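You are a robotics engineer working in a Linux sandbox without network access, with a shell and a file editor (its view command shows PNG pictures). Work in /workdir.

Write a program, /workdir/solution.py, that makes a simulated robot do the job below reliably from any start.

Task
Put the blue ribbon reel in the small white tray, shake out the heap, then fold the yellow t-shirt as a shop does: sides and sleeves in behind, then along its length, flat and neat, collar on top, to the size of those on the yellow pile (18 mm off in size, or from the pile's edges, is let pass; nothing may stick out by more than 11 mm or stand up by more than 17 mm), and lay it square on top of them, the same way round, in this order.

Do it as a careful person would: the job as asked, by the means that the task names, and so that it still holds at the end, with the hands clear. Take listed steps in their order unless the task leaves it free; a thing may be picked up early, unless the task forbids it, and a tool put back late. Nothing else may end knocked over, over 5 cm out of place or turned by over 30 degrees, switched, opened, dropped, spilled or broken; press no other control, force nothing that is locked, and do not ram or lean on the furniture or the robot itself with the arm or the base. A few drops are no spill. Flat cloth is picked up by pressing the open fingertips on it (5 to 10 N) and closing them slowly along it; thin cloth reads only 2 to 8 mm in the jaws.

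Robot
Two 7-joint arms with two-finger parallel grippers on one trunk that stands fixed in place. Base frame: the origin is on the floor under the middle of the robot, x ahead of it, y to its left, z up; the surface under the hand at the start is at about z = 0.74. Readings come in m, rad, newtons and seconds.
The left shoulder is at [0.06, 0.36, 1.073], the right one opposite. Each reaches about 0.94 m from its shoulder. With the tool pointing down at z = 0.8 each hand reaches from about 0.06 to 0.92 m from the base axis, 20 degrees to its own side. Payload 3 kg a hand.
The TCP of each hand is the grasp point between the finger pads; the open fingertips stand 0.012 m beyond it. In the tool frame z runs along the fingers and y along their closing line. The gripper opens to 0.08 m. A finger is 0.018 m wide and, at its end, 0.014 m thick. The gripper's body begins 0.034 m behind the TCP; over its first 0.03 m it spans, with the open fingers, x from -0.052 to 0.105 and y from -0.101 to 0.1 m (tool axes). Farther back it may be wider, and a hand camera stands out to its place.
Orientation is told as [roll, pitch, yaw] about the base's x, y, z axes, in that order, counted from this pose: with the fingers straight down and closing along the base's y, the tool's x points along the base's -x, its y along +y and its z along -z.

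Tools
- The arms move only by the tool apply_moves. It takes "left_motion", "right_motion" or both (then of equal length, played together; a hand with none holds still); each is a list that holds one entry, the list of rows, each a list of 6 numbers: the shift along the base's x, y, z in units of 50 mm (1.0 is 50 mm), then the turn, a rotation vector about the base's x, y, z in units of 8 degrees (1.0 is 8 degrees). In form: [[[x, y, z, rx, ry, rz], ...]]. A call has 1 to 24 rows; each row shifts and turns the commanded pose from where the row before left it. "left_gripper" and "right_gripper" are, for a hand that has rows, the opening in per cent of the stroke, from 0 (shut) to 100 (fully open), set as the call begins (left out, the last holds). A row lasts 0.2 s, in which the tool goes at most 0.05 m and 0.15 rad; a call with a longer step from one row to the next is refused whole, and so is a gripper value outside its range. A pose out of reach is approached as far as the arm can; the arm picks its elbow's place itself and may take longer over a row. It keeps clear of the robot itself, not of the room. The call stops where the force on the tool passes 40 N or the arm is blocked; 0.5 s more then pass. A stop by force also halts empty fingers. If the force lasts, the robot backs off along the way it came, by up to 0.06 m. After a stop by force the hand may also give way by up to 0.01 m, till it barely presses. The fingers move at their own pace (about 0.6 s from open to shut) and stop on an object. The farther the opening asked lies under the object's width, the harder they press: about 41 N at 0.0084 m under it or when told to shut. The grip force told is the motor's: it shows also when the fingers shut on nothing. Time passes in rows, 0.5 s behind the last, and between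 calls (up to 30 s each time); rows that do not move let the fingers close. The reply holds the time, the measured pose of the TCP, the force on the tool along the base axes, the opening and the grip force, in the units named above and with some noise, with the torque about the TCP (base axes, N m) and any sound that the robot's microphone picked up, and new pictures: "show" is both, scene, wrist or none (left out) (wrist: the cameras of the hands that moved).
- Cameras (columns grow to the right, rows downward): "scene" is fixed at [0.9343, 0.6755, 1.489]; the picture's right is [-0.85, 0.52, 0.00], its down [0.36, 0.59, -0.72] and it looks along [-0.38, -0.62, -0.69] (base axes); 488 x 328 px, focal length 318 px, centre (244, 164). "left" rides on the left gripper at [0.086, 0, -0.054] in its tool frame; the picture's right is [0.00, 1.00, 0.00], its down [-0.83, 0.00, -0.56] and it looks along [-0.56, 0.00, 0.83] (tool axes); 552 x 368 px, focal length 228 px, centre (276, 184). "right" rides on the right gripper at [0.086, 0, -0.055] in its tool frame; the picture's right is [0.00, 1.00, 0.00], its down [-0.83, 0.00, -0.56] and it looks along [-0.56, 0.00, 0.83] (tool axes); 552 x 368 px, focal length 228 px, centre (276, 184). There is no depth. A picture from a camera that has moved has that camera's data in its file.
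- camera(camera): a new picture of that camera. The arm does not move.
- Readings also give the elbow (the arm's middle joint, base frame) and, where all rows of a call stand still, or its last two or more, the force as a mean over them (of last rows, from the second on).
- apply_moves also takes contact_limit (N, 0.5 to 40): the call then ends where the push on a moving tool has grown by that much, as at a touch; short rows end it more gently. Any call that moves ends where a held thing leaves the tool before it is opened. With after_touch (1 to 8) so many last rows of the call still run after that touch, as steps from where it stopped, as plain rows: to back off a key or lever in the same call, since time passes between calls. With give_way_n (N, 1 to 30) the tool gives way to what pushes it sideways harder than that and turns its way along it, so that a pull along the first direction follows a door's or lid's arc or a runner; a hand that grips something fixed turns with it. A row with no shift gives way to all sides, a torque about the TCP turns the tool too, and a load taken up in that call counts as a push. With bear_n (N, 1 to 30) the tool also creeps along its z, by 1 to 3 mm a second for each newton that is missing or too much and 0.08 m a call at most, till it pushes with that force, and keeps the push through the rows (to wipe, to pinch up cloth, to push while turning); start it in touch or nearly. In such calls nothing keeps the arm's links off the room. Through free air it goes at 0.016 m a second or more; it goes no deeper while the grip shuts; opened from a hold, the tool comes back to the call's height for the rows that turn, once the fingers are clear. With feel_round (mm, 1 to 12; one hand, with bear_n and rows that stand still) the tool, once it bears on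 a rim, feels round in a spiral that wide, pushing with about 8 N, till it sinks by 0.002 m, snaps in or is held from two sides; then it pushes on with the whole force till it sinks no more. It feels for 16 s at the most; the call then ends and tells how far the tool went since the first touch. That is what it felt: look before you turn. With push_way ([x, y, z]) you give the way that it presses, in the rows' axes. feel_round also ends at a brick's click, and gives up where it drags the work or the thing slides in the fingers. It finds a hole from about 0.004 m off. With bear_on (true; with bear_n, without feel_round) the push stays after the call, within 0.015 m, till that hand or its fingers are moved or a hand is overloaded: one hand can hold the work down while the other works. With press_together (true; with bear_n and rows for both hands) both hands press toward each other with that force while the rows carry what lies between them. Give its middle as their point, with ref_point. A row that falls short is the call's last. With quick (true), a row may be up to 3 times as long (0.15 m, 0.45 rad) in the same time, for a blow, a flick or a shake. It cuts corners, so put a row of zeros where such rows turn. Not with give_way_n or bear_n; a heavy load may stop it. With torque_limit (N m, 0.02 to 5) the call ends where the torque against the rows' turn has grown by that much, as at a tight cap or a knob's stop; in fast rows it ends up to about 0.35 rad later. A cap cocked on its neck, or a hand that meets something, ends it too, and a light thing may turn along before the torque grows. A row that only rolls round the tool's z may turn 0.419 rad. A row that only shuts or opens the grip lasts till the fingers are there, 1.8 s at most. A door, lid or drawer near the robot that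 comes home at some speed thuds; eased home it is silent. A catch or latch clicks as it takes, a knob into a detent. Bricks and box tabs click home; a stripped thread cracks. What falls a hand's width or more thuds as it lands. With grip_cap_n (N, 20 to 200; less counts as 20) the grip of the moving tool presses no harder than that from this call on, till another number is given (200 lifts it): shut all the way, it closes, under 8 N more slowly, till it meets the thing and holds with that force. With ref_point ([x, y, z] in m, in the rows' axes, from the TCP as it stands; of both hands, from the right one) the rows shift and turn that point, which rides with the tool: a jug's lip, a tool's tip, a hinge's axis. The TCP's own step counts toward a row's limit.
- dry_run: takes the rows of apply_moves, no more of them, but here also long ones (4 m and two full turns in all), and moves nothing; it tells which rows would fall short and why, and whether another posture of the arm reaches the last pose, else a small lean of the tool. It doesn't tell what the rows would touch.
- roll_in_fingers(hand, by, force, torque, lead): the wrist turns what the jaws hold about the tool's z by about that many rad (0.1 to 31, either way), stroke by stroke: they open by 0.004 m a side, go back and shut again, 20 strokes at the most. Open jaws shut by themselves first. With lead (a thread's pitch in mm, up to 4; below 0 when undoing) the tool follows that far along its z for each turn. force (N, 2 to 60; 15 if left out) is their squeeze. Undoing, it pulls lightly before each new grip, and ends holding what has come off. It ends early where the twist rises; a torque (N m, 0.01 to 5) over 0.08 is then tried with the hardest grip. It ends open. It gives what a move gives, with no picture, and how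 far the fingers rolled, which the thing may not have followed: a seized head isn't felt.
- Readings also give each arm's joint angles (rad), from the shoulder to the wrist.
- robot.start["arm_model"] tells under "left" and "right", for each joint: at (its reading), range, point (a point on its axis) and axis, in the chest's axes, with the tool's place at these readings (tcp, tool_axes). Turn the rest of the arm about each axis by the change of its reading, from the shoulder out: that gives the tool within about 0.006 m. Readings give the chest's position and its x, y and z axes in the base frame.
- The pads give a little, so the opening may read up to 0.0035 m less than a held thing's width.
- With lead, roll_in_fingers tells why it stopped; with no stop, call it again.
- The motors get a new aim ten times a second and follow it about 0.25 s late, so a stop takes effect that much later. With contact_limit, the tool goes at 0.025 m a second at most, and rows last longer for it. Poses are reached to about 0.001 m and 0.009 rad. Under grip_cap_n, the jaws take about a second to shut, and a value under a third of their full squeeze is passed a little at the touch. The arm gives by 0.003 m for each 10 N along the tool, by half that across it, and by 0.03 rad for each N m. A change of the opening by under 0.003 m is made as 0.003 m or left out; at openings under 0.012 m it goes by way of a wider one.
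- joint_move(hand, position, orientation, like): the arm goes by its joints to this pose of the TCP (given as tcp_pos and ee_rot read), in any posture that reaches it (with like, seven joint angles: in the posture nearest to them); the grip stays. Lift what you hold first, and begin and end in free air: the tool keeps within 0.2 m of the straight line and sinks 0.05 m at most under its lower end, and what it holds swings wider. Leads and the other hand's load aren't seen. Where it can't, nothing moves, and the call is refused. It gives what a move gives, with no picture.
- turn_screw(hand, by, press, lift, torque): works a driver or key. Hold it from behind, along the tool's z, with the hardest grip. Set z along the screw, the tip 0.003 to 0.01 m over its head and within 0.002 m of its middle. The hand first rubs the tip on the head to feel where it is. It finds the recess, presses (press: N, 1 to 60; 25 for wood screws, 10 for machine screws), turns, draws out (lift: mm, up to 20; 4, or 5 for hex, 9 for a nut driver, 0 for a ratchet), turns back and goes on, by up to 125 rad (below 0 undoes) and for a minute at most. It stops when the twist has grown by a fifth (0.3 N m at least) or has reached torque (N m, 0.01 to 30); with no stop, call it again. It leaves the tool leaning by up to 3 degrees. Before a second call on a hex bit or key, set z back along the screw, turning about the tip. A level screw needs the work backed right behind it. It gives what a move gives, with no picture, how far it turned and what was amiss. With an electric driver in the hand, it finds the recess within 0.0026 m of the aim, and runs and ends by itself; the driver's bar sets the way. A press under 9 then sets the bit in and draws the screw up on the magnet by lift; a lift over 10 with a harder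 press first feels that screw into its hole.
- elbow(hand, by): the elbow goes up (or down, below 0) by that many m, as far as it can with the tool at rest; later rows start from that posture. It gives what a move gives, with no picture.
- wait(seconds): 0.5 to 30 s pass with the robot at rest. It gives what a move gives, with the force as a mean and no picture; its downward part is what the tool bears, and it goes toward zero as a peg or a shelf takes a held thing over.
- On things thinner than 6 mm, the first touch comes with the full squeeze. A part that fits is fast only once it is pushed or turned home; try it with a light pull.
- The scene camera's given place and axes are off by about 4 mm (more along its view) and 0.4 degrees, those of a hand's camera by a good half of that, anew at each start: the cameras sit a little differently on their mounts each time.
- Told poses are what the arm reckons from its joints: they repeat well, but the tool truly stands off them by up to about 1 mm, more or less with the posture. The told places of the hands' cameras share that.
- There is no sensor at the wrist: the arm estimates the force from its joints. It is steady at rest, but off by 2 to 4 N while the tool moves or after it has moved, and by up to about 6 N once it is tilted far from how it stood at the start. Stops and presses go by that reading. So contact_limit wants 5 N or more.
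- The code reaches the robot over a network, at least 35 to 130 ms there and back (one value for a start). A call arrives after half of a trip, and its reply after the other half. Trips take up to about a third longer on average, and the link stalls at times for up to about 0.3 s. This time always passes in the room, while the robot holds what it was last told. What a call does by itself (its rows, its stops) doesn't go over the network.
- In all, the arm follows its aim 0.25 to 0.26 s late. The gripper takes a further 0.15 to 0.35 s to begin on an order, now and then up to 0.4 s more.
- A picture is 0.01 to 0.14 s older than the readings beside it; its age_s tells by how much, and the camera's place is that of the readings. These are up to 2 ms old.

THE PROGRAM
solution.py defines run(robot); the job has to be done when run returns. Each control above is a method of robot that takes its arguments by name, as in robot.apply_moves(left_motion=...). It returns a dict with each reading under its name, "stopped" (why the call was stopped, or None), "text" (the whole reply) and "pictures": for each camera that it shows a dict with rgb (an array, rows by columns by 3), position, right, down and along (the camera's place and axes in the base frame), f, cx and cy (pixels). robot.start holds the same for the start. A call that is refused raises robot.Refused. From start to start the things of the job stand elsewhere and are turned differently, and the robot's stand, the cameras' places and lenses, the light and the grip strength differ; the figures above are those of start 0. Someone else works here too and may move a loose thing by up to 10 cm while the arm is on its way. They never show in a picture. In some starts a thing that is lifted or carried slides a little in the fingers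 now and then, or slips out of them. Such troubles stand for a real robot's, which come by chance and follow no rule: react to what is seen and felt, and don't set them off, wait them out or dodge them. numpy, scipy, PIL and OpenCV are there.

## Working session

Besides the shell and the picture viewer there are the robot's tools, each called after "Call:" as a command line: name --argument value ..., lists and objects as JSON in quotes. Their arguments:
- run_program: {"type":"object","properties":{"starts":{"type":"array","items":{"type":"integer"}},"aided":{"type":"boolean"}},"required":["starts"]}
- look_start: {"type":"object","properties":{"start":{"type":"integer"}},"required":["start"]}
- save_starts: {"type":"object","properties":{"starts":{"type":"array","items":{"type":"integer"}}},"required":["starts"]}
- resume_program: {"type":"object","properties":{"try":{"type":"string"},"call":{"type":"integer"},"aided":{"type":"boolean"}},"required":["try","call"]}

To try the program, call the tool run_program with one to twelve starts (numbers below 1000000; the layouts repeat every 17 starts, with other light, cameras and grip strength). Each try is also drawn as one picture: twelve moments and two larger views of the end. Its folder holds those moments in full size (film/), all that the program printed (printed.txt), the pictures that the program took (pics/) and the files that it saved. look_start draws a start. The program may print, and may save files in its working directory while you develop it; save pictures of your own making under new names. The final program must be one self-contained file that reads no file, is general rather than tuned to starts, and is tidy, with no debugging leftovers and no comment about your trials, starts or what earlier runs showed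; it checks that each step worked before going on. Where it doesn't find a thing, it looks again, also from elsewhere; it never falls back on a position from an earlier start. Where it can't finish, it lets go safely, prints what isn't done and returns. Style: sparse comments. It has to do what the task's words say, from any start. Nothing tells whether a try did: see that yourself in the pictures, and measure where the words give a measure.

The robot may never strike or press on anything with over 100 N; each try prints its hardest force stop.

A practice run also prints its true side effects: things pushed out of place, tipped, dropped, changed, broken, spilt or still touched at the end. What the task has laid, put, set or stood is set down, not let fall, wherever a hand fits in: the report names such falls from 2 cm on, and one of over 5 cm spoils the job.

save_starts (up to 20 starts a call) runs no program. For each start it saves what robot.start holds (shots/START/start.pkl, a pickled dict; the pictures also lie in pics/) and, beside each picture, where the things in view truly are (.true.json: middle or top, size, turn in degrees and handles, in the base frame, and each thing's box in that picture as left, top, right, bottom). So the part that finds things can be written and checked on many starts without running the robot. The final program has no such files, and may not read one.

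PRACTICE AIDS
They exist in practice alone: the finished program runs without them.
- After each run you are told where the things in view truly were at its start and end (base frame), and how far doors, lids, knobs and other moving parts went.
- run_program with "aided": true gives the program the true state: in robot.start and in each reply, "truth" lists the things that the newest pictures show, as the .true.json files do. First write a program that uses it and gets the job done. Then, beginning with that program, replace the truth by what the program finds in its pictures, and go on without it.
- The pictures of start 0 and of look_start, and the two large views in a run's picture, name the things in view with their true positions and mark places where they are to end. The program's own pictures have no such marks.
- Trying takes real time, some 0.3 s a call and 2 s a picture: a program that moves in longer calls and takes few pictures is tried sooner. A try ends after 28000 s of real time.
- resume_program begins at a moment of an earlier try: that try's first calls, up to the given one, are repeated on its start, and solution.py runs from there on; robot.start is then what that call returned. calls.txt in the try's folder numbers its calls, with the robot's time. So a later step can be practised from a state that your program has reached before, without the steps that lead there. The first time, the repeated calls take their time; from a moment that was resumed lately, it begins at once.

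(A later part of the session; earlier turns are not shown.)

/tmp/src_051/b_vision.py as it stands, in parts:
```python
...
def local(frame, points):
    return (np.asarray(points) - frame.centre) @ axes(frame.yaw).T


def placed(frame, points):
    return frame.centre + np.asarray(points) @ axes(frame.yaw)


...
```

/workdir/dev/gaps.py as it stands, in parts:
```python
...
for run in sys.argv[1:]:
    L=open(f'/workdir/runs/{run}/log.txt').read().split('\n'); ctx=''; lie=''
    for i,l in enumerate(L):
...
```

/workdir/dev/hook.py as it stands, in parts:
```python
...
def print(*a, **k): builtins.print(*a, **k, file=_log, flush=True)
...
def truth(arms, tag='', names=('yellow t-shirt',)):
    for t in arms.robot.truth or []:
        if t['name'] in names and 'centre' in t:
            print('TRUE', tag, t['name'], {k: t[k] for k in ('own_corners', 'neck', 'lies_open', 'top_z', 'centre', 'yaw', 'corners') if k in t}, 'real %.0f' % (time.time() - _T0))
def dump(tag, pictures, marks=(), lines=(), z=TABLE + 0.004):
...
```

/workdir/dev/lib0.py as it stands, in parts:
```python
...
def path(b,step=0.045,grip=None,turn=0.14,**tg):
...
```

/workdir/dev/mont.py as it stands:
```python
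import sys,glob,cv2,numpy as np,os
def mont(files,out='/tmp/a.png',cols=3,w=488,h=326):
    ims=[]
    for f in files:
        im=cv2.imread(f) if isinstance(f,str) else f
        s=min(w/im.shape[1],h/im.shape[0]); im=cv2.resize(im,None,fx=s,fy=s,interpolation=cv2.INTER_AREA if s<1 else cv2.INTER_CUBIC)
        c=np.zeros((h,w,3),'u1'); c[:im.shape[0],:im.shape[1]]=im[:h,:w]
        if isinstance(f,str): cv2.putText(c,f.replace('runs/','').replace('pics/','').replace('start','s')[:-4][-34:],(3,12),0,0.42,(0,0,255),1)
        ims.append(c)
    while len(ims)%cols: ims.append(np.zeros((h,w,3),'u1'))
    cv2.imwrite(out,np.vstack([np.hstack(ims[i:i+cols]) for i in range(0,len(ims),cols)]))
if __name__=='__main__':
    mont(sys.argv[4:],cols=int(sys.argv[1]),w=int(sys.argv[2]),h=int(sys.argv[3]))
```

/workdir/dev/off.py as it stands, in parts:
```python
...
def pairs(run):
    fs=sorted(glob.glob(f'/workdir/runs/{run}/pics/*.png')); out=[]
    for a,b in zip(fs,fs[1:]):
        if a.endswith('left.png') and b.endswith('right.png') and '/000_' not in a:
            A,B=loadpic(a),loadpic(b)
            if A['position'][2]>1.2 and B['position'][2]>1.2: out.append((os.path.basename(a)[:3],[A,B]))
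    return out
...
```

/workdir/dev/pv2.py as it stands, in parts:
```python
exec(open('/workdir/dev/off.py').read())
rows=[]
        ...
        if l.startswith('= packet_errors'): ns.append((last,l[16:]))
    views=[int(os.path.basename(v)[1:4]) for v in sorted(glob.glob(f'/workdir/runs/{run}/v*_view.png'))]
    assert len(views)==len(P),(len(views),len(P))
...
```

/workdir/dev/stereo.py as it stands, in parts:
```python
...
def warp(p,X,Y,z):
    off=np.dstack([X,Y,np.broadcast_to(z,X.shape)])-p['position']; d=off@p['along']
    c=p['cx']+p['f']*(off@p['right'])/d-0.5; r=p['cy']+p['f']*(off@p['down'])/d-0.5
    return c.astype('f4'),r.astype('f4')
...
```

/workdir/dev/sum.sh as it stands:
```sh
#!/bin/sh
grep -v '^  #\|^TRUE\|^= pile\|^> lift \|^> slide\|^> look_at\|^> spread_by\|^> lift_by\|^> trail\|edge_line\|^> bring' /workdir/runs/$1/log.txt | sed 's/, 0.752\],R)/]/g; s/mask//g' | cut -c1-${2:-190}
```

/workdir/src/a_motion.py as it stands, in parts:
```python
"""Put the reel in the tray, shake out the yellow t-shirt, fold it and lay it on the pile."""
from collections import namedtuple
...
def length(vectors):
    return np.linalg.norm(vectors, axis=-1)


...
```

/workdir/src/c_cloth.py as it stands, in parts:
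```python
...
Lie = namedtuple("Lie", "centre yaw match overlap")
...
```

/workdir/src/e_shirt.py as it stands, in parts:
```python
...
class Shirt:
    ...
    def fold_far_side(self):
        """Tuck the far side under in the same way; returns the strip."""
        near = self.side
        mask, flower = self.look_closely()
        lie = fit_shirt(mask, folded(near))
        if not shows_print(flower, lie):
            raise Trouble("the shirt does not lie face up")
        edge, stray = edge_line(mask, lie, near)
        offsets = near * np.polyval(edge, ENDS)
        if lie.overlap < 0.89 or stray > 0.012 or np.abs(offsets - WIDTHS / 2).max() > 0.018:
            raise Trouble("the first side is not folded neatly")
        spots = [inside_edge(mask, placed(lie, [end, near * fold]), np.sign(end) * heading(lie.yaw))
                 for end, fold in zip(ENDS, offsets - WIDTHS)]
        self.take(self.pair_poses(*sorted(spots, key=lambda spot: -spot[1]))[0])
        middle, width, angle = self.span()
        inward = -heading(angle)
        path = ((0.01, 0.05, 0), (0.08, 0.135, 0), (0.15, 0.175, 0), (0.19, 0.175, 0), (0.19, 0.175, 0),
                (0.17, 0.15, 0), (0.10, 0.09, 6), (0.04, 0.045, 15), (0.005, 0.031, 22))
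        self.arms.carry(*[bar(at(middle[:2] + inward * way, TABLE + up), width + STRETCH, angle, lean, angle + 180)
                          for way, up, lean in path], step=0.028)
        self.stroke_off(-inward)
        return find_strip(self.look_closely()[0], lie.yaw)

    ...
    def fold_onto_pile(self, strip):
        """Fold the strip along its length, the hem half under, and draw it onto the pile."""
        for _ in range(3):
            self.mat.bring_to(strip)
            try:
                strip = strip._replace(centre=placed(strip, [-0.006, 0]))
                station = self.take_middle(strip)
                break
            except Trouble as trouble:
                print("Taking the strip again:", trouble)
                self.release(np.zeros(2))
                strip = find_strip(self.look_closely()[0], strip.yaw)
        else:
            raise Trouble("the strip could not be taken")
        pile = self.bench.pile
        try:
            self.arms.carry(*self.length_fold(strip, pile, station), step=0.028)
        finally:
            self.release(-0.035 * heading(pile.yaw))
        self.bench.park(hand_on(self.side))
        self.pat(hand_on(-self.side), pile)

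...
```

```bash
cd /workdir; for s in 73 79 80 82 71 68; do echo "=== $s"; sh dev/sum.sh 052_start$s 200 | grep  "^T \|GAPS\|EXTENT\|packet_err\|PROFILE strip\|again"; done; python3 dev/pv2.py 052_start72 052_start73 052_start75 052_start79 052_start80 052_start82 052_start83 052_start71 052_start81 052_start68
```

```text
=== 73
PROFILE strip [99, 102, 104, 103, 103, 103, 104, 102] [105, 103, 102, 100, 98, 98, 101, 104] width [204, 205, 206, 203, 201, 201, 205, 206]
T strip  own (-232   31   8) (-226  -46   1) ( 148   49   5) ( 140  -49   1) neck ( 236   -6   2) corners (-232 -102  18) (-233  101   6) ( 232 -104  14) ( 222   98   5) top 0.763 real 1316
T far    own (-231   26   2) (-213  -57   1) ( 146   44   5) ( 135  -52   1) neck ( 226  -23   2) corners (-214 -114  17) (-232   88   5) ( 213 -121  12) ( 221   85   9) top 0.764 real 1407
T leaned own (-231   26   2) (-213  -57   1) ( 146   43   5) ( 135  -52   1) neck ( 225  -24   2) corners (-214 -114  16) (-232   88   5) ( 211 -123  11) ( 217   87   1) top 0.779 real 1419
GAPS 0.0078 0.0026
T both   own (-222   40   2) (-213  -56   2) ( 136   47   5) ( 132  -49   1) neck ( 219  -15   2) corners (-215 -108   7) (-223   97  13) ( 210 -113  19) ( 204   97   1) top 0.778 real 1513
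T laid   own (  91   51  58) (  98  -55  59) (  32   49  61) (  44  -37  58) neck ( 114   -9  48) corners (-118  -94  74) (-118  106  68) ( 108 -106  79) ( 100  112  57) top 0.822 real 1652
T patted own (  91   51  57) (  98  -54  59) (  32   49  61) (  44  -37  58) neck ( 115   -8  47) corners (-118 -101  64) (-120  106  63) ( 109 -107  72) ( 100  113  57) top 0.819 real 1709
EXTENT [-129. -109.] [114. 114.] print [-33.   3.]
= packet_errors [0.007, -0.001, 0.008, 0.007]
=== 79
Trying the mat again: the left hand did not arrive
PROFILE strip [89, 98, 101, 103, 104, 102, 103, 104] [100, 100, 101, 103, 104, 101, 102, 102] width [189, 198, 202, 206, 208, 203, 205, 206]
T strip  own (-166   72   2) (-234  -33   1) ( 139   44  14) ( 143  -41   3) neck ( 239   -4   2) corners (-232  -97   8) (-214   86  11) ( 232  -99  16) ( 233   94  10) top 0.768 real 1058
T far    own (-164   69   2) (-215  -49   1) ( 137   39  10) ( 138  -42   2) neck ( 228  -19   2) corners (-205 -116   4) (-208   78  10) ( 212 -115  15) ( 226   92   1) top 0.769 real 1203
T leaned own (-164   69   2) (-215  -49   1) ( 135   39   9) ( 136  -43   3) neck ( 226  -21   2) corners (-205 -116   4) (-207   78  10) ( 208 -118  14) ( 225   90   4) top 0.782 real 1217
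GAPS 0.0059 0.005
T both   own (-154   72   2) (-214  -49   1) ( 126   42   8) ( 132  -40   3) neck ( 220  -13   2) corners (-206 -115   6) (-201   78  16) ( 208 -111  15) ( 210  100   2) top 0.78 real 1317
T laid   own (  56   91  73) (  94  -44  63) (  27   48  61) (  46  -36  57) neck ( 115  -11  45) corners (-117 -103  77) (-114  102  72) ( 109 -111  64) ( 102  109  52) top 0.826 real 1426
T patted own (  53   92  68) (  94  -43  63) (  27   48  60) (  46  -36  57) neck ( 115  -11  45) corners (-121 -106  69) (-117  102  66) ( 110 -111  60) ( 101  111  50) top 0.821 real 1483
EXTENT [-129. -110.] [112. 111.] print [-26.  -6.]
= packet_errors [0.007, -0.003, 0.006, 0.014]
=== 80
PROFILE strip [98, 96, 96, 97, 97, 95, 99, 101] [98, 102, 99, 98, 99, 100, 101, 98] width [196, 198, 195, 195, 196, 195, 200, 199]
T strip  own (-227   24   7) (-210  -43  11) ( 118   44   5) ( 146  -27   5) neck ( 238    8   2) corners (-240  -86   6) (-222  102  12) ( 220  -90  19) ( 236   99  17) top 0.763 real 1338
T far    own (-213   38   7) (-208  -37  10) ( 115   46   5) ( 143  -26   5) neck ( 229   22   2) corners (-237  -74  16) (-202  115  12) ( 217  -82  10) ( 218  112  16) top 0.766 real 1399
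T leaned own (-213   38   7) (-208  -37  10) ( 114   45   5) ( 142  -25   5) neck ( 227   24   2) corners (-237  -74  16) (-202  115  12) ( 217  -80  10) ( 215  115  16) top 0.78 real 1414
GAPS 0.0069 0.0059
T both   own (-209   36   8) (-196  -45  10) ( 109   42   5) ( 133  -29   5) neck ( 219   11   2) corners (-223  -85  16) (-201  109  16) ( 201  -92  10) ( 215  102  16) top 0.78 real 1495
T laid   own (  90   22  56) (  80  -52  57) (  19   34  62) (  32  -42  60) neck ( 112    5  50) corners (-123  -90  67) (-115  102  72) (  93 -106  58) ( 111  103  69) top 0.82 real 1650
T patted own (  90   22  56) (  81  -51  57) (  19   33  62) (  32  -42  60) neck ( 113    5  49) corners (-126  -90  60) (-118  102  66) (  94 -107  60) ( 109  105  64) top 0.816 real 1708
EXTENT [-127. -113.] [119. 106.] print [-37.  10.]
= packet_errors [0.006, 0.002, 0.005, 0.01]
=== 82
PROFILE strip [95, 98, 98, 100, 99, 98, 100, 101] [98, 99, 98, 94, 92, 92, 96, 100] width [193, 197, 196, 194, 191, 190, 196, 201]
T strip  own (-189   41   1) (-222  -65   2) ( 151   45   5) ( 146  -52   1) neck ( 238   -2   2) corners (-234  -98  13) (-208   90  25) ( 228 -104  11) ( 232   90   8) top 0.77 real 1198
T far    own (-186   38   1) (-205  -75   2) ( 149   43   5) ( 139  -56   2) neck ( 233  -10   2) corners (-215 -110  12) (-207   82  27) ( 214 -114   8) ( 232   83   9) top 0.771 real 1282
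T leaned own (-185   37   1) (-203  -75   2) ( 149   43   5) ( 139  -56   2) neck ( 233  -10   2) corners (-213 -110  12) (-207   81  28) ( 214 -114   7) ( 232   83   9) top 0.777 real 1295
GAPS 0.0059 0.0055
T both   own (-176   39   1) (-202  -75   2) ( 137   47   5) ( 136  -56   4) neck ( 225    2   2) corners (-213 -105  13) (-193   87  27) ( 214 -103  11) ( 217   94   9) top 0.778 real 1382
T laid   own (  54   48  69) (  88  -61  58) (  39   49  69) (  42  -61  63) neck ( 111    7  32) corners (-112 -100  67) (-120   95  73) ( 116 -101  60) ( 109  100  45) top 0.822 real 1484
T patted own (  54   49  68) (  89  -61  58) (  39   50  68) (  42  -61  62) neck ( 110    8  31) corners (-113 -101  60) (-125   94  67) ( 117 -100  54) ( 109  101  42) top 0.818 real 1539
EXTENT [-127.  -99.] [110. 108.] print [-18.   9.]
= packet_errors [0.005, -0.007, -0.008, 0.022]
=== 71
Trying the mat again: the left hand did not arrive
PROFILE strip [104, 101, 98, 98, 97, 98, 103, 103] [103, 102, 103, 104, 103, 103, 103, 103] width [207, 203, 201, 202, 200, 201, 206, 206]
T strip  own (-231   45   2) (-232  -37   1) ( 153   48   1) ( 141  -30  13) neck ( 237    3   8) corners (-230 -101   2) (-229  105  12) ( 225  -99   1) ( 231  101  14) top 0.766 real 1684
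T far    own (-218   57   2) (-231  -37   2) ( 152   48   1) ( 137  -25  12) neck ( 229   20   2) corners (-229  -95  11) (-215  119   9) ( 224  -97   6) ( 212  120  12) top 0.767 real 1755
T leaned own (-218   57   2) (-231  -37   2) ( 152   48   1) ( 137  -25  12) neck ( 228   21   2) corners (-230  -95  11) (-213  120   7) ( 224  -95   9) ( 210  121  12) top 0.78 real 1767
GAPS 0.004 0.0064
T both   own (-218   57   2) (-223  -45   2) ( 146   44   1) ( 128  -29  12) neck ( 220   10   2) corners (-217 -101  15) (-214  116  12) ( 207 -107   8) ( 209  111  12) top 0.779 real 1839
T laid   own ( 102   48  48) (  95  -55  55) (  44   28  56) (  25  -38  66) neck ( 108    2  39) corners (-119 -102  73) (-111   99  63) ( 102 -119  54) ( 109  102  64) top 0.821 real 1912
T patted own ( 103   48  48) (  95  -55  55) (  44   28  57) (  25  -37  66) neck ( 109    3  39) corners (-123 -100  65) (-124   88  65) ( 102 -119  55) ( 108  104  63) top 0.817 real 1962
EXTENT [-134. -116.] [110. 109.] print [-30.   1.]
= packet_errors [0.012, -0.0, 0.01, 0.01]
=== 68
PROFILE strip [88, 96, 99, 100, 100, 100, 102, 101] [98, 101, 100, 100, 99, 99, 100, 103] width [186, 197, 199, 200, 199, 199, 202, 204]
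T strip  own (-193   52   2) (-223  -48   2) ( 149   45   6) ( 150  -47   2) neck ( 235   -7   2) corners (-235  -97  14) (-211   79  24) ( 233 -106  15) ( 230   89   9) top 0.775 real 1213
T far    own (-193   52   2) (-210  -59   2) ( 147   42   7) ( 148  -48   4) neck ( 229  -18   2) corners (-214 -113   7) (-205   80  17) ( 218 -117  13) ( 230   81  10) top 0.774 real 1274
T leaned own (-193   52   1) (-209  -60   2) ( 147   42   7) ( 148  -48   4) neck ( 229  -18   2) corners (-213 -114   6) (-205   80  18) ( 218 -117  12) ( 225   84   4) top 0.781 real 1287
GAPS 0.0042 0.0029
T both   own (-179   62   1) (-208  -58   2) ( 136   46   6) ( 143  -46   6) neck ( 222   -8   2) corners (-214 -109  10) (-188   91  19) ( 218 -107  15) ( 213   91  12) top 0.777 real 1346
T laid   own (  61   71  70) (  86  -53  57) (  37   50  63) (  45  -45  63) neck ( 117   -8  38) corners (-111 -101  68) (-113  104  61) ( 117 -107  59) ( 114   93  56) top 0.823 real 1457
T patted own (  60   73  65) (  86  -53  57) (  37   50  63) (  45  -45  62) neck ( 118   -8  37) corners (-112 -102  59) (-114  102  56) ( 117 -108  53) ( 112   96  48) top 0.817 real 1520
EXTENT [-127. -107.] [109. 107.] print [-20.  -6.]
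= packet_errors [0.005, -0.008, -0.001, 0.02]
```

View /tmp/a.png

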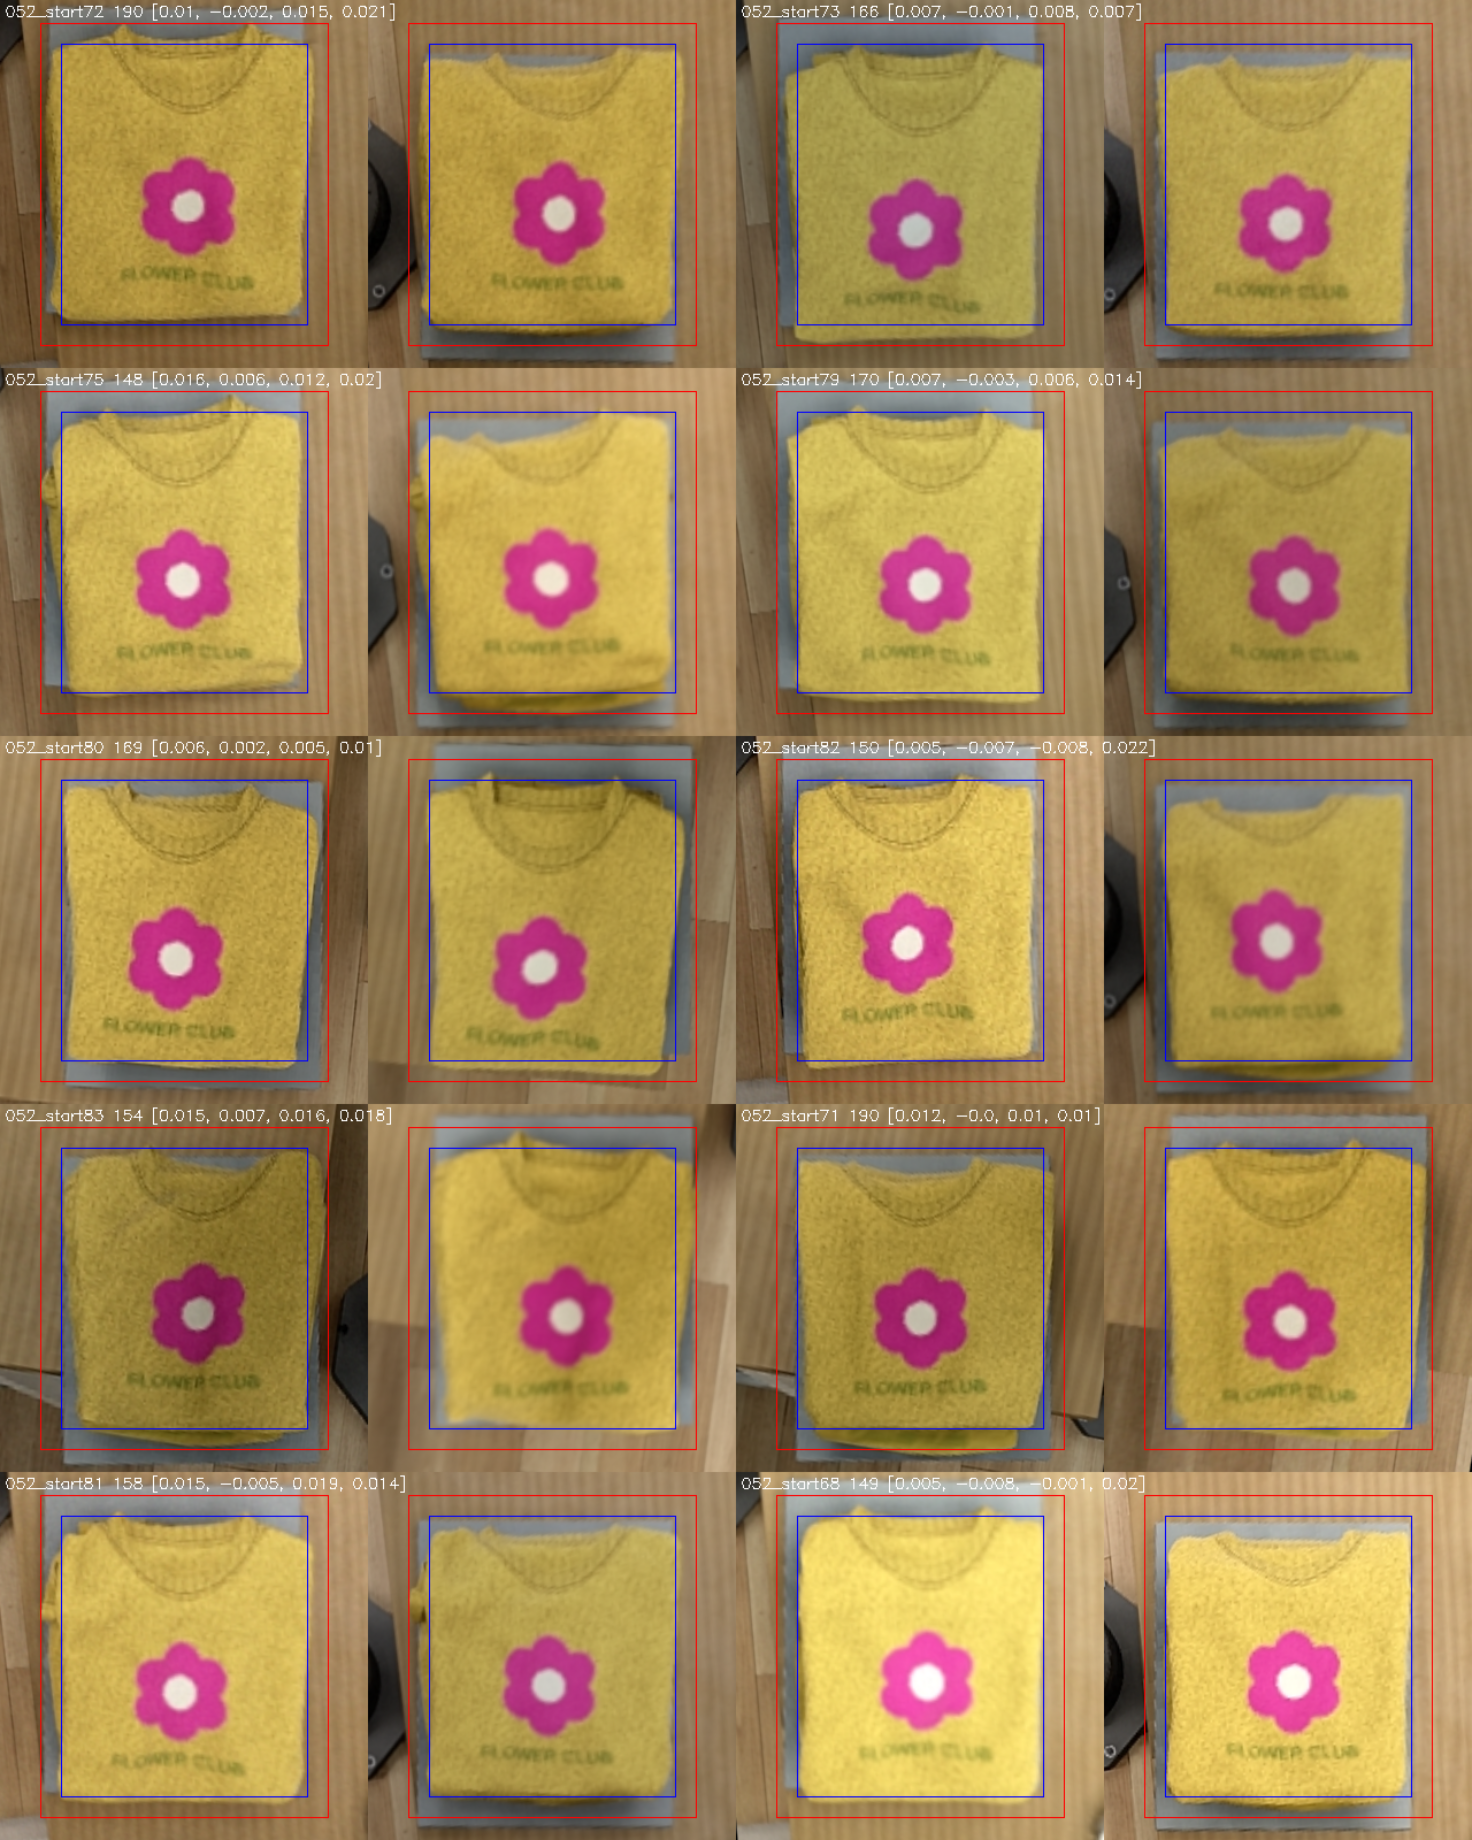

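```bash
cd /workdir; cat > dev/prefold.py <<'E'
exec(open('/workdir/dev/off.py').read())
import ast, stereo as ST
rows=[]
for run in sys.argv[1:]:
    L=open(f'/workdir/runs/{run}/log.txt').read().split('\n'); P=pairs(run)
    views=[int(os.path.basename(v)[1:4]) for v in sorted(glob.glob(f'/workdir/runs/{run}/v*_view.png'))]
    Ts=[]; k=-1; marks=[]; lie=None
    last=0
    for i,l in enumerate(L):
        if l.startswith('  #'): last=int(l.split()[0][1:])
        if l.startswith('TRUE') and 'yellow t-shirt' in l: T=ast.literal_eval(l[l.index('{'):l.rindex('}')+1])
        if l.startswith('= fit_shirt'): m=re.search(r'\[([-\d.]+), ([-\d.]+)\],([-\d.]+)',l); lie=Lie(np.array([float(m[1]),float(m[2])]),float(m[3]),0,0)
        if l.startswith('> fold_near_side'): marks=[(last,lie,T,re.findall(r'\[([-\d.]+), ([-\d.]+), ',l))]
        if l.startswith('PROFILE half') and len(marks)==1: marks.append((last,lie,T,[]))
        if l.startswith('= find_strip') and len(marks)==2: marks.append((last,lie,T,[])); break
    ims=[]
    for n,lie,T,spots in marks:
        ps=P[[i for i,v in enumerate(views) if v>n][0]][1]
        U,V=np.meshgrid(np.arange(-0.08,-0.28,-0.001),np.arange(0.22,-0.22,-0.001),indexing='ij'); Q=placed(lie,np.dstack([U,V]))
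        p=min(ps,key=lambda p: length(p['position'][:2]-placed(lie,[-0.23,0])))
        im=cv2.remap(p['rgb'],*ST.warp(p,Q[...,0],Q[...,1],0.745),cv2.INTER_CUBIC)[...,::-1].copy()
        def dot(q,c):
            u,v=local(lie,np.array(q[:2],float)); cv2.circle(im,(int((0.22-v)*1000),int((-0.08-u)*1000)),3,c,-1)
        for q in T['own_corners'][:2]: dot(q,(255,0,0))
        for q in spots: dot(q,(0,0,255))
        cv2.putText(im,run+' '+str(n),(4,14),0,0.45,(255,255,255),1); ims.append(im)
    rows.append(np.hstack(ims))
cv2.imwrite('/tmp/a.png',np.vstack(rows))
E
python3 dev/prefold.py 052_start75 052_start81 052_start79 052_start82 052_start68 052_start73 052_start80 052_start71
```

```text
(no output)
```

View /tmp/a.png

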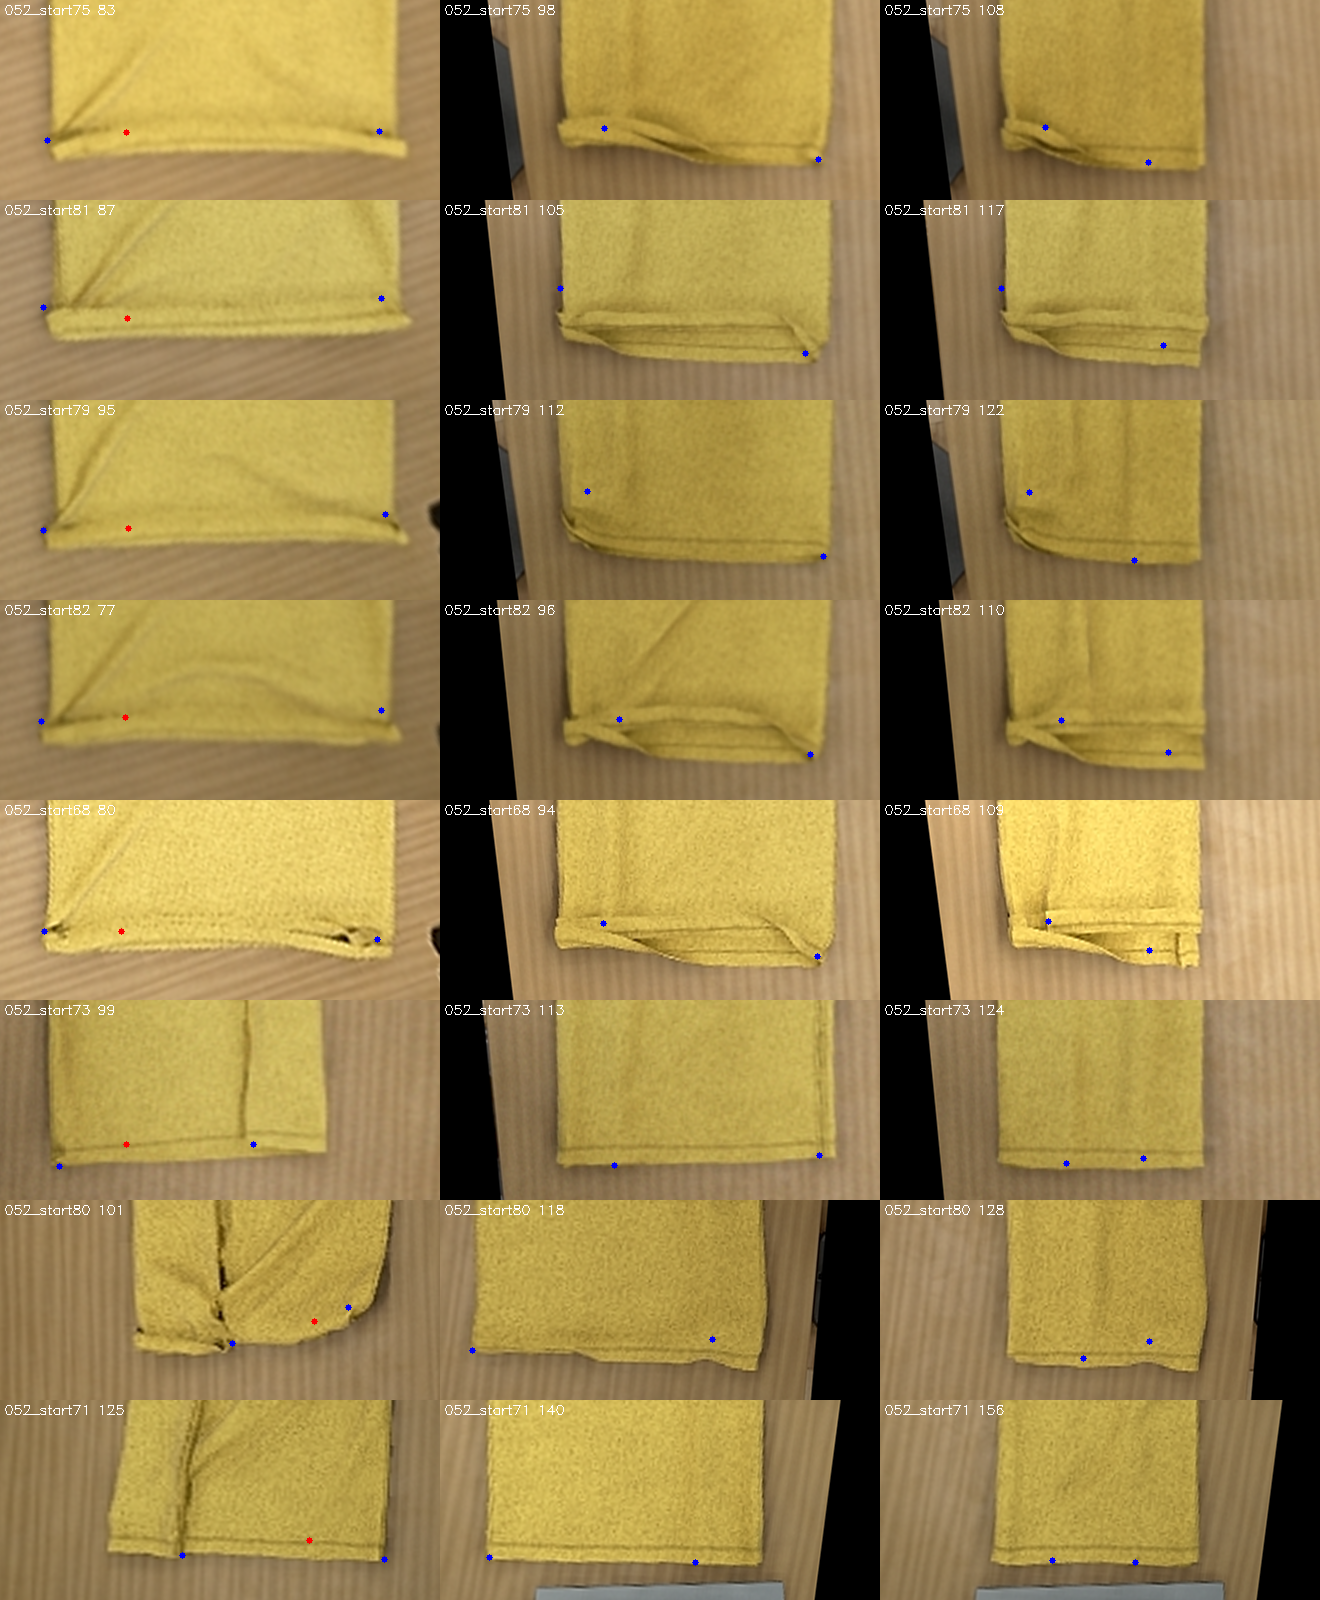

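View /workdir/runs/052_start84/film.png

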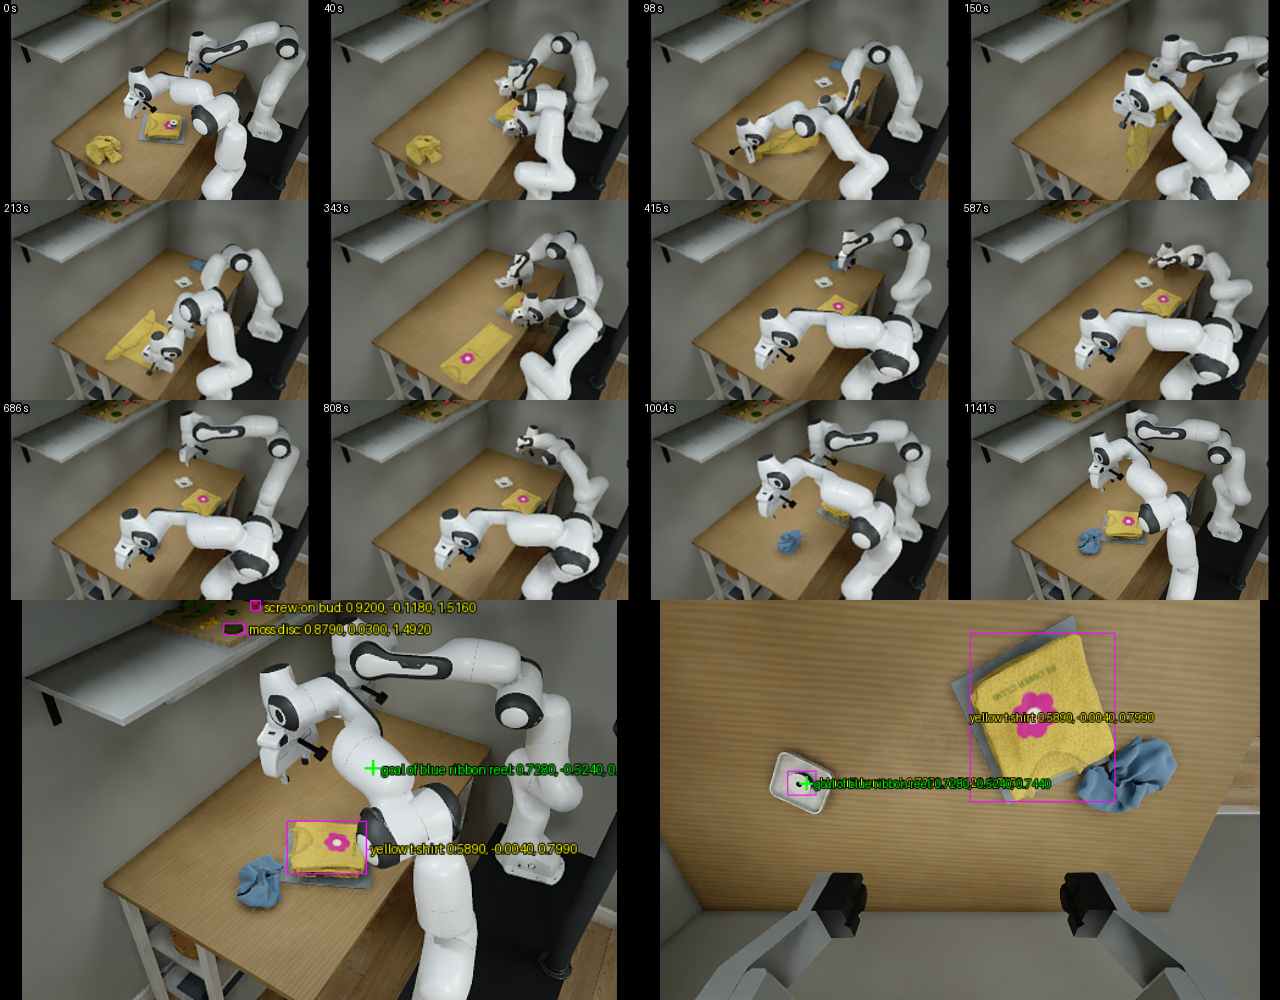

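```bash
cd /workdir; cat > dev/col.py <<'E'
exec(open('/workdir/dev/off.py').read())
P=pairs('052_start84'); print([n for n,_ in P])
views=[int(os.path.basename(v)[1:4]) for v in sorted(glob.glob('/workdir/runs/052_start84/v*_view.png'))]; print(views)
rows=[]
for k in (0,12,13,15):
    r=[]
    for p in P[k][1]:
        rgb=cv2.GaussianBlur(p['rgb'].astype('f4'),(0,0),0.7); L=np.log(rgb+4); w=L[...,1]-L[...,2]; g=L[...,1]-L[...,0]
        y=np.minimum(w+2*g,w-0.2)
        im=cv2.applyColorMap(np.clip((y+0.2)*200,0,255).astype('u1'),cv2.COLORMAP_TURBO); im[np.abs(y-0.21)<0.005]=0
        r+= [p['rgb'][...,::-1],im]
    rows.append(np.hstack(r))
cv2.imwrite('/tmp/a.png',cv2.resize(np.vstack(rows),None,fx=0.8,fy=0.8))
E
python3 dev/col.py
```

```text
['003', '027', '038', '042', '060', '082', '100', '118', '138', '155', '171', '184', '193', '229', '232', '255', '258', '261', '275', '280', '295', '298', '305', '308', '322', '325', '339', '342', '349', '352', '360', '363', '370', '373', '384', '387', '401', '404', '411', '414', '425', '428', '441', '444', '451', '454', '465', '468', '478', '481', '494', '498', '505', '508', '515', '518', '532', '535', '542', '545', '555', '558', '571', '574', '588', '591', '604', '607', '622', '630']
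[4, 24, 32, 36, 49, 66, 80, 95, 112, 126, 140, 152, 160, 194, 197, 218, 221, 224, 237, 241, 255, 258, 265, 268, 281, 284, 297, 300, 307, 310, 317, 320, 327, 330, 340, 343, 356, 359, 366, 369, 379, 382, 395, 398, 404, 407, 418, 421, 430, 433, 446, 449, 456, 459, 466, 469, 482, 485, 492, 495, 504, 507, 520, 523, 536, 539, 552, 555, 569, 577]
```

View /tmp/a.png

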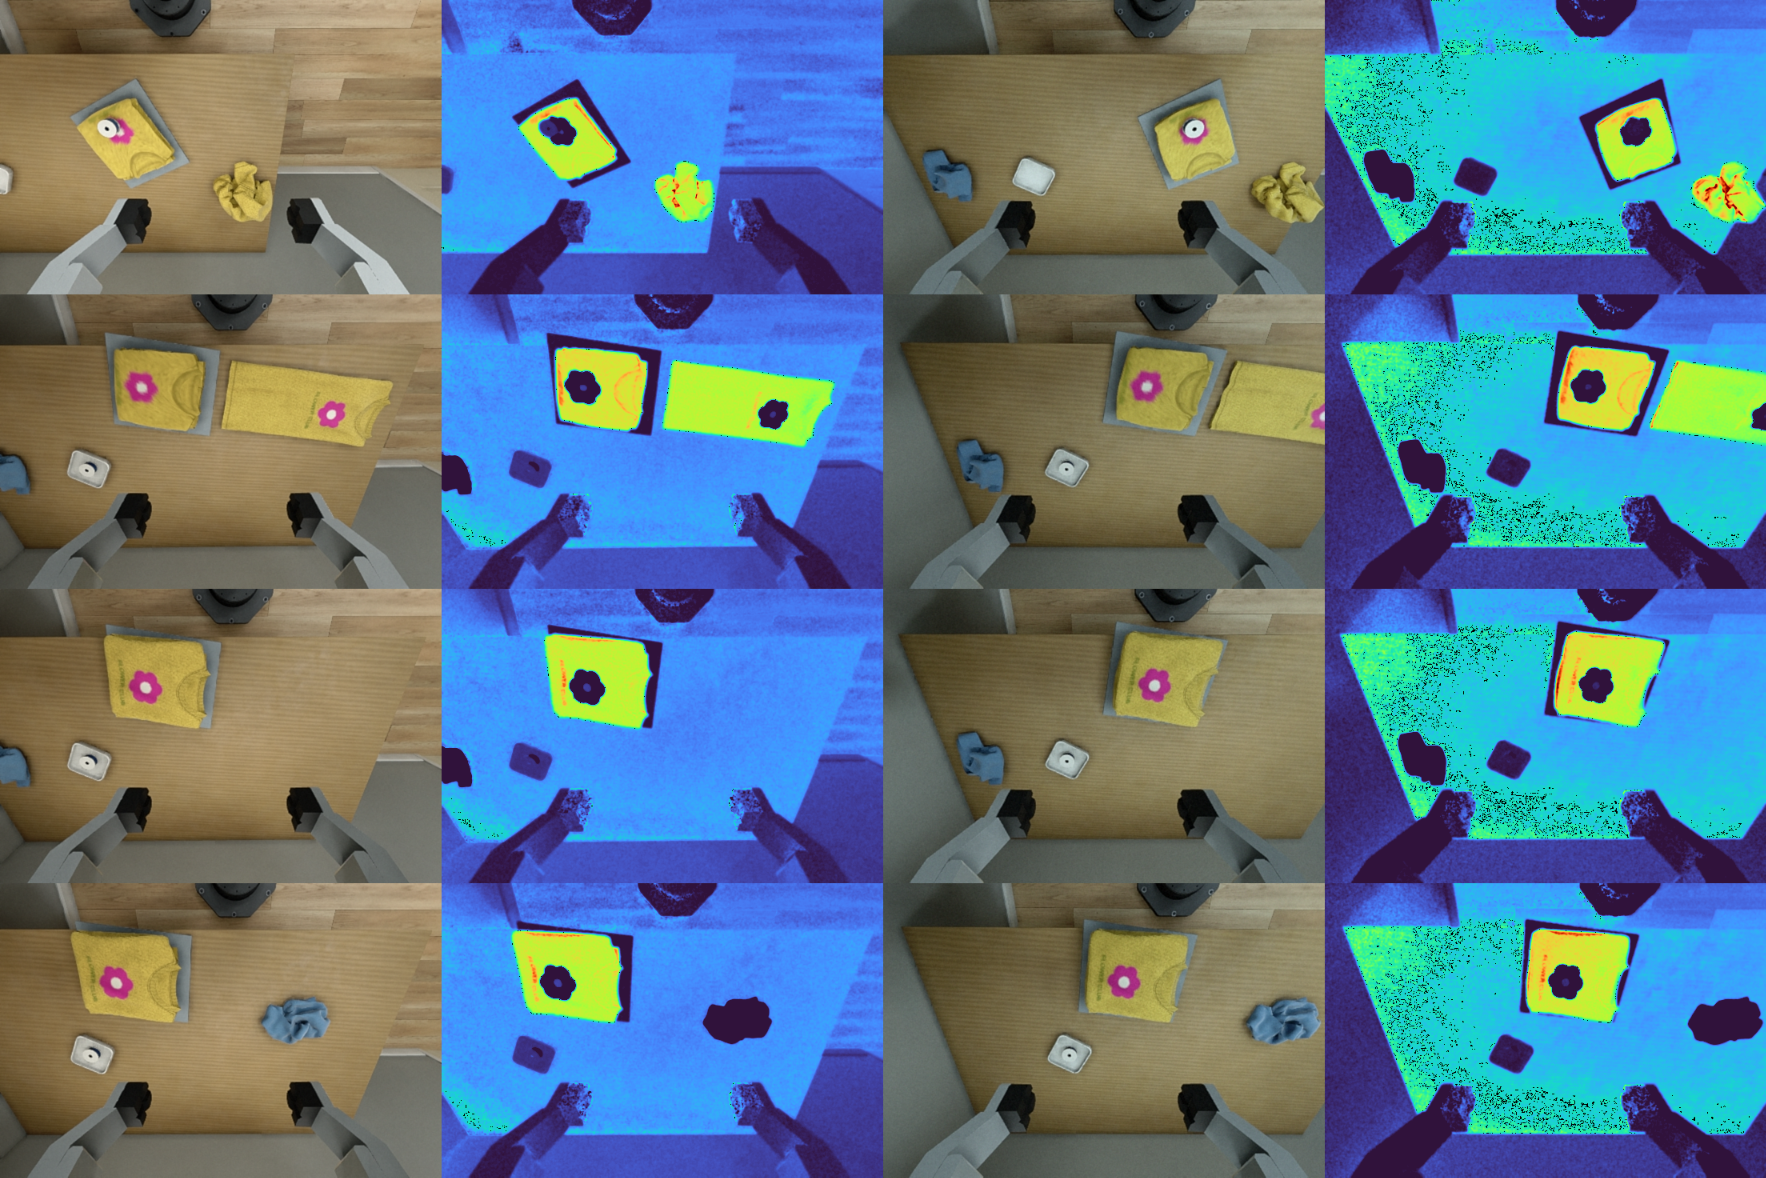

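Call:
save_starts --starts '[100,101,102,103,104,105,106,107,108,109,110,111,112,113,114,115,116,117,118,119]'

```text
shots/100: start.pkl, pics/000_scene.true.json, pics/000_right.true.json, pics/000_left.true.json
shots/101: start.pkl, pics/000_scene.true.json, pics/000_right.true.json, pics/000_left.true.json
shots/102: start.pkl, pics/000_scene.true.json, pics/000_right.true.json, pics/000_left.true.json
shots/103: start.pkl, pics/000_scene.true.json, pics/000_right.true.json, pics/000_left.true.json
shots/104: start.pkl, pics/000_scene.true.json, pics/000_right.true.json, pics/000_left.true.json
shots/105: start.pkl, pics/000_scene.true.json, pics/000_right.true.json, pics/000_left.true.json
shots/106: start.pkl, pics/000_scene.true.json, pics/000_right.true.json, pics/000_left.true.json
shots/107: start.pkl, pics/000_scene.true.json, pics/000_right.true.json, pics/000_left.true.json
shots/108: start.pkl, pics/000_scene.true.json, pics/000_right.true.json, pics/000_left.true.json
shots/109: start.pkl, pics/000_scene.true.json, pics/000_right.true.json, pics/000_left.true.json
shots/110: start.pkl, pics/000_scene.true.json, pics/000_right.true.json, pics/000_left.true.json
shots/111: start.pkl, pics/000_scene.true.json, pics/000_right.true.json, pics/000_left.true.json
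shots/112: start.pkl, pics/000_scene.true.json, pics/000_right.true.json, pics/000_left.true.json
shots/113: start.pkl, pics/000_scene.true.json, pics/000_right.true.json, pics/000_left.true.json
shots/114: start.pkl, pics/000_scene.true.json, pics/000_right.true.json, pics/000_left.true.json
shots/115: start.pkl, pics/000_scene.true.json, pics/000_right.true.json, pics/000_left.true.json
shots/116: start.pkl, pics/000_scene.true.json, pics/000_right.true.json, pics/000_left.true.json
shots/117: start.pkl, pics/000_scene.true.json, pics/000_right.true.json, pics/000_left.true.json
shots/118: start.pkl, pics/000_scene.true.json, pics/000_right.true.json, pics/000_left.true.json
shots/119: start.pkl, pics/000_scene.true.json, pics/000_right.true.json, pics/000_left.true.json
```

Call:
save_starts --starts '[120,121,122,123,124,125,126,127,128,129,130,131,132,133,134,135,136,137,138,139]'

```text
shots/120: start.pkl, pics/000_scene.true.json, pics/000_right.true.json, pics/000_left.true.json
shots/121: start.pkl, pics/000_scene.true.json, pics/000_right.true.json, pics/000_left.true.json
shots/122: start.pkl, pics/000_scene.true.json, pics/000_right.true.json, pics/000_left.true.json
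shots/123: start.pkl, pics/000_scene.true.json, pics/000_right.true.json, pics/000_left.true.json
shots/124: start.pkl, pics/000_scene.true.json, pics/000_right.true.json, pics/000_left.true.json
shots/125: start.pkl, pics/000_scene.true.json, pics/000_right.true.json, pics/000_left.true.json
shots/126: start.pkl, pics/000_scene.true.json, pics/000_right.true.json, pics/000_left.true.json
shots/127: start.pkl, pics/000_scene.true.json, pics/000_right.true.json, pics/000_left.true.json
shots/128: start.pkl, pics/000_scene.true.json, pics/000_right.true.json, pics/000_left.true.json
shots/129: start.pkl, pics/000_scene.true.json, pics/000_right.true.json, pics/000_left.true.json
shots/130: start.pkl, pics/000_scene.true.json, pics/000_right.true.json, pics/000_left.true.json
shots/131: start.pkl, pics/000_scene.true.json, pics/000_right.true.json, pics/000_left.true.json
shots/132: start.pkl, pics/000_scene.true.json, pics/000_right.true.json, pics/000_left.true.json
shots/133: start.pkl, pics/000_scene.true.json, pics/000_right.true.json, pics/000_left.true.json
shots/134: start.pkl, pics/000_scene.true.json, pics/000_right.true.json, pics/000_left.true.json
shots/135: start.pkl, pics/000_scene.true.json, pics/000_right.true.json, pics/000_left.true.json
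shots/136: start.pkl, pics/000_scene.true.json, pics/000_right.true.json, pics/000_left.true.json
shots/137: start.pkl, pics/000_scene.true.json, pics/000_right.true.json, pics/000_left.true.json
shots/138: start.pkl, pics/000_scene.true.json, pics/000_right.true.json, pics/000_left.true.json
shots/139: start.pkl, pics/000_scene.true.json, pics/000_right.true.json, pics/000_left.true.json
```

```bash
cd /workdir; ls shots | tr '\n' ' '; ls shots/100 shots/100/pics; cat dev/util.py; df -h /workdir | tail -1
```

```text
0 1 10 100 101 102 103 104 105 106 107 108 109 11 110 111 112 113 114 115 116 117 118 119 12 120 121 122 123 124 125 126 127 128 129 13 130 131 132 133 134 135 136 137 138 139 14 15 16 2 3 4 5 6 7 8 9 shots/100:
pics
start.pkl

shots/100/pics:
000_left.json
000_left.png
000_left.true.json
000_right.json
000_right.png
000_right.true.json
000_scene.json
000_scene.png
000_scene.true.json
import numpy as np, cv2, pickle, json
def project(p, P):
    P=np.asarray(P,float); d=P-np.asarray(p['position'])
    z=d@np.asarray(p['along'])
    return np.stack([p['cx']+p['f']*(d@np.asarray(p['right']))/z, p['cy']+p['f']*(d@np.asarray(p['down']))/z],-1), z
def ortho(p,z=0.74,x=(0.2,1.2),y=(-1.1,0.8),res=0.002):
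    xs=np.arange(x[1],x[0],-res); ys=np.arange(y[1],y[0],-res)
    X,Y=np.meshgrid(xs,ys,indexing='ij')
    uv,d=project(p,np.stack([X,Y,np.full_like(X,z)],-1))
    uv[d<0.01]=-100
    return cv2.remap(p['rgb'],(uv[...,0]-.5).astype('f4'),(uv[...,1]-.5).astype('f4'),cv2.INTER_LINEAR)
def grid(im,x,y,res,step=0.1):
    im=im.copy()
    for v in np.arange(np.ceil(x[0]/step)*step,x[1],step):
        r=int((x[1]-v)/res); cv2.line(im,(0,r),(12,r),(255,0,0),1); cv2.putText(im,'%.1f'%v,(14,r+4),0,0.4,(255,0,0))
        for w in np.arange(np.ceil(y[0]/step)*step,y[1],step):
            cv2.circle(im,(int((y[1]-w)/res),r),1,(255,0,0),-1)
    for v in np.arange(np.ceil(y[0]/step)*step,y[1],step):
        c=int((y[1]-v)/res); cv2.putText(im,'%.1f'%v,(c-12,12),0,0.4,(255,0,0))
    return im
def loadpic(path):
    p=json.load(open(path.replace('.png','.json')))
    p={k:np.array(v) if isinstance(v,list) else v for k,v in p.items()}
    p['rgb']=cv2.imread(path)[...,::-1].copy()
    return p
def save(path,im): cv2.imwrite(path,im[...,::-1] if im.ndim==3 else im)
/dev/vda        252G  2.8G   79G   4% /
```

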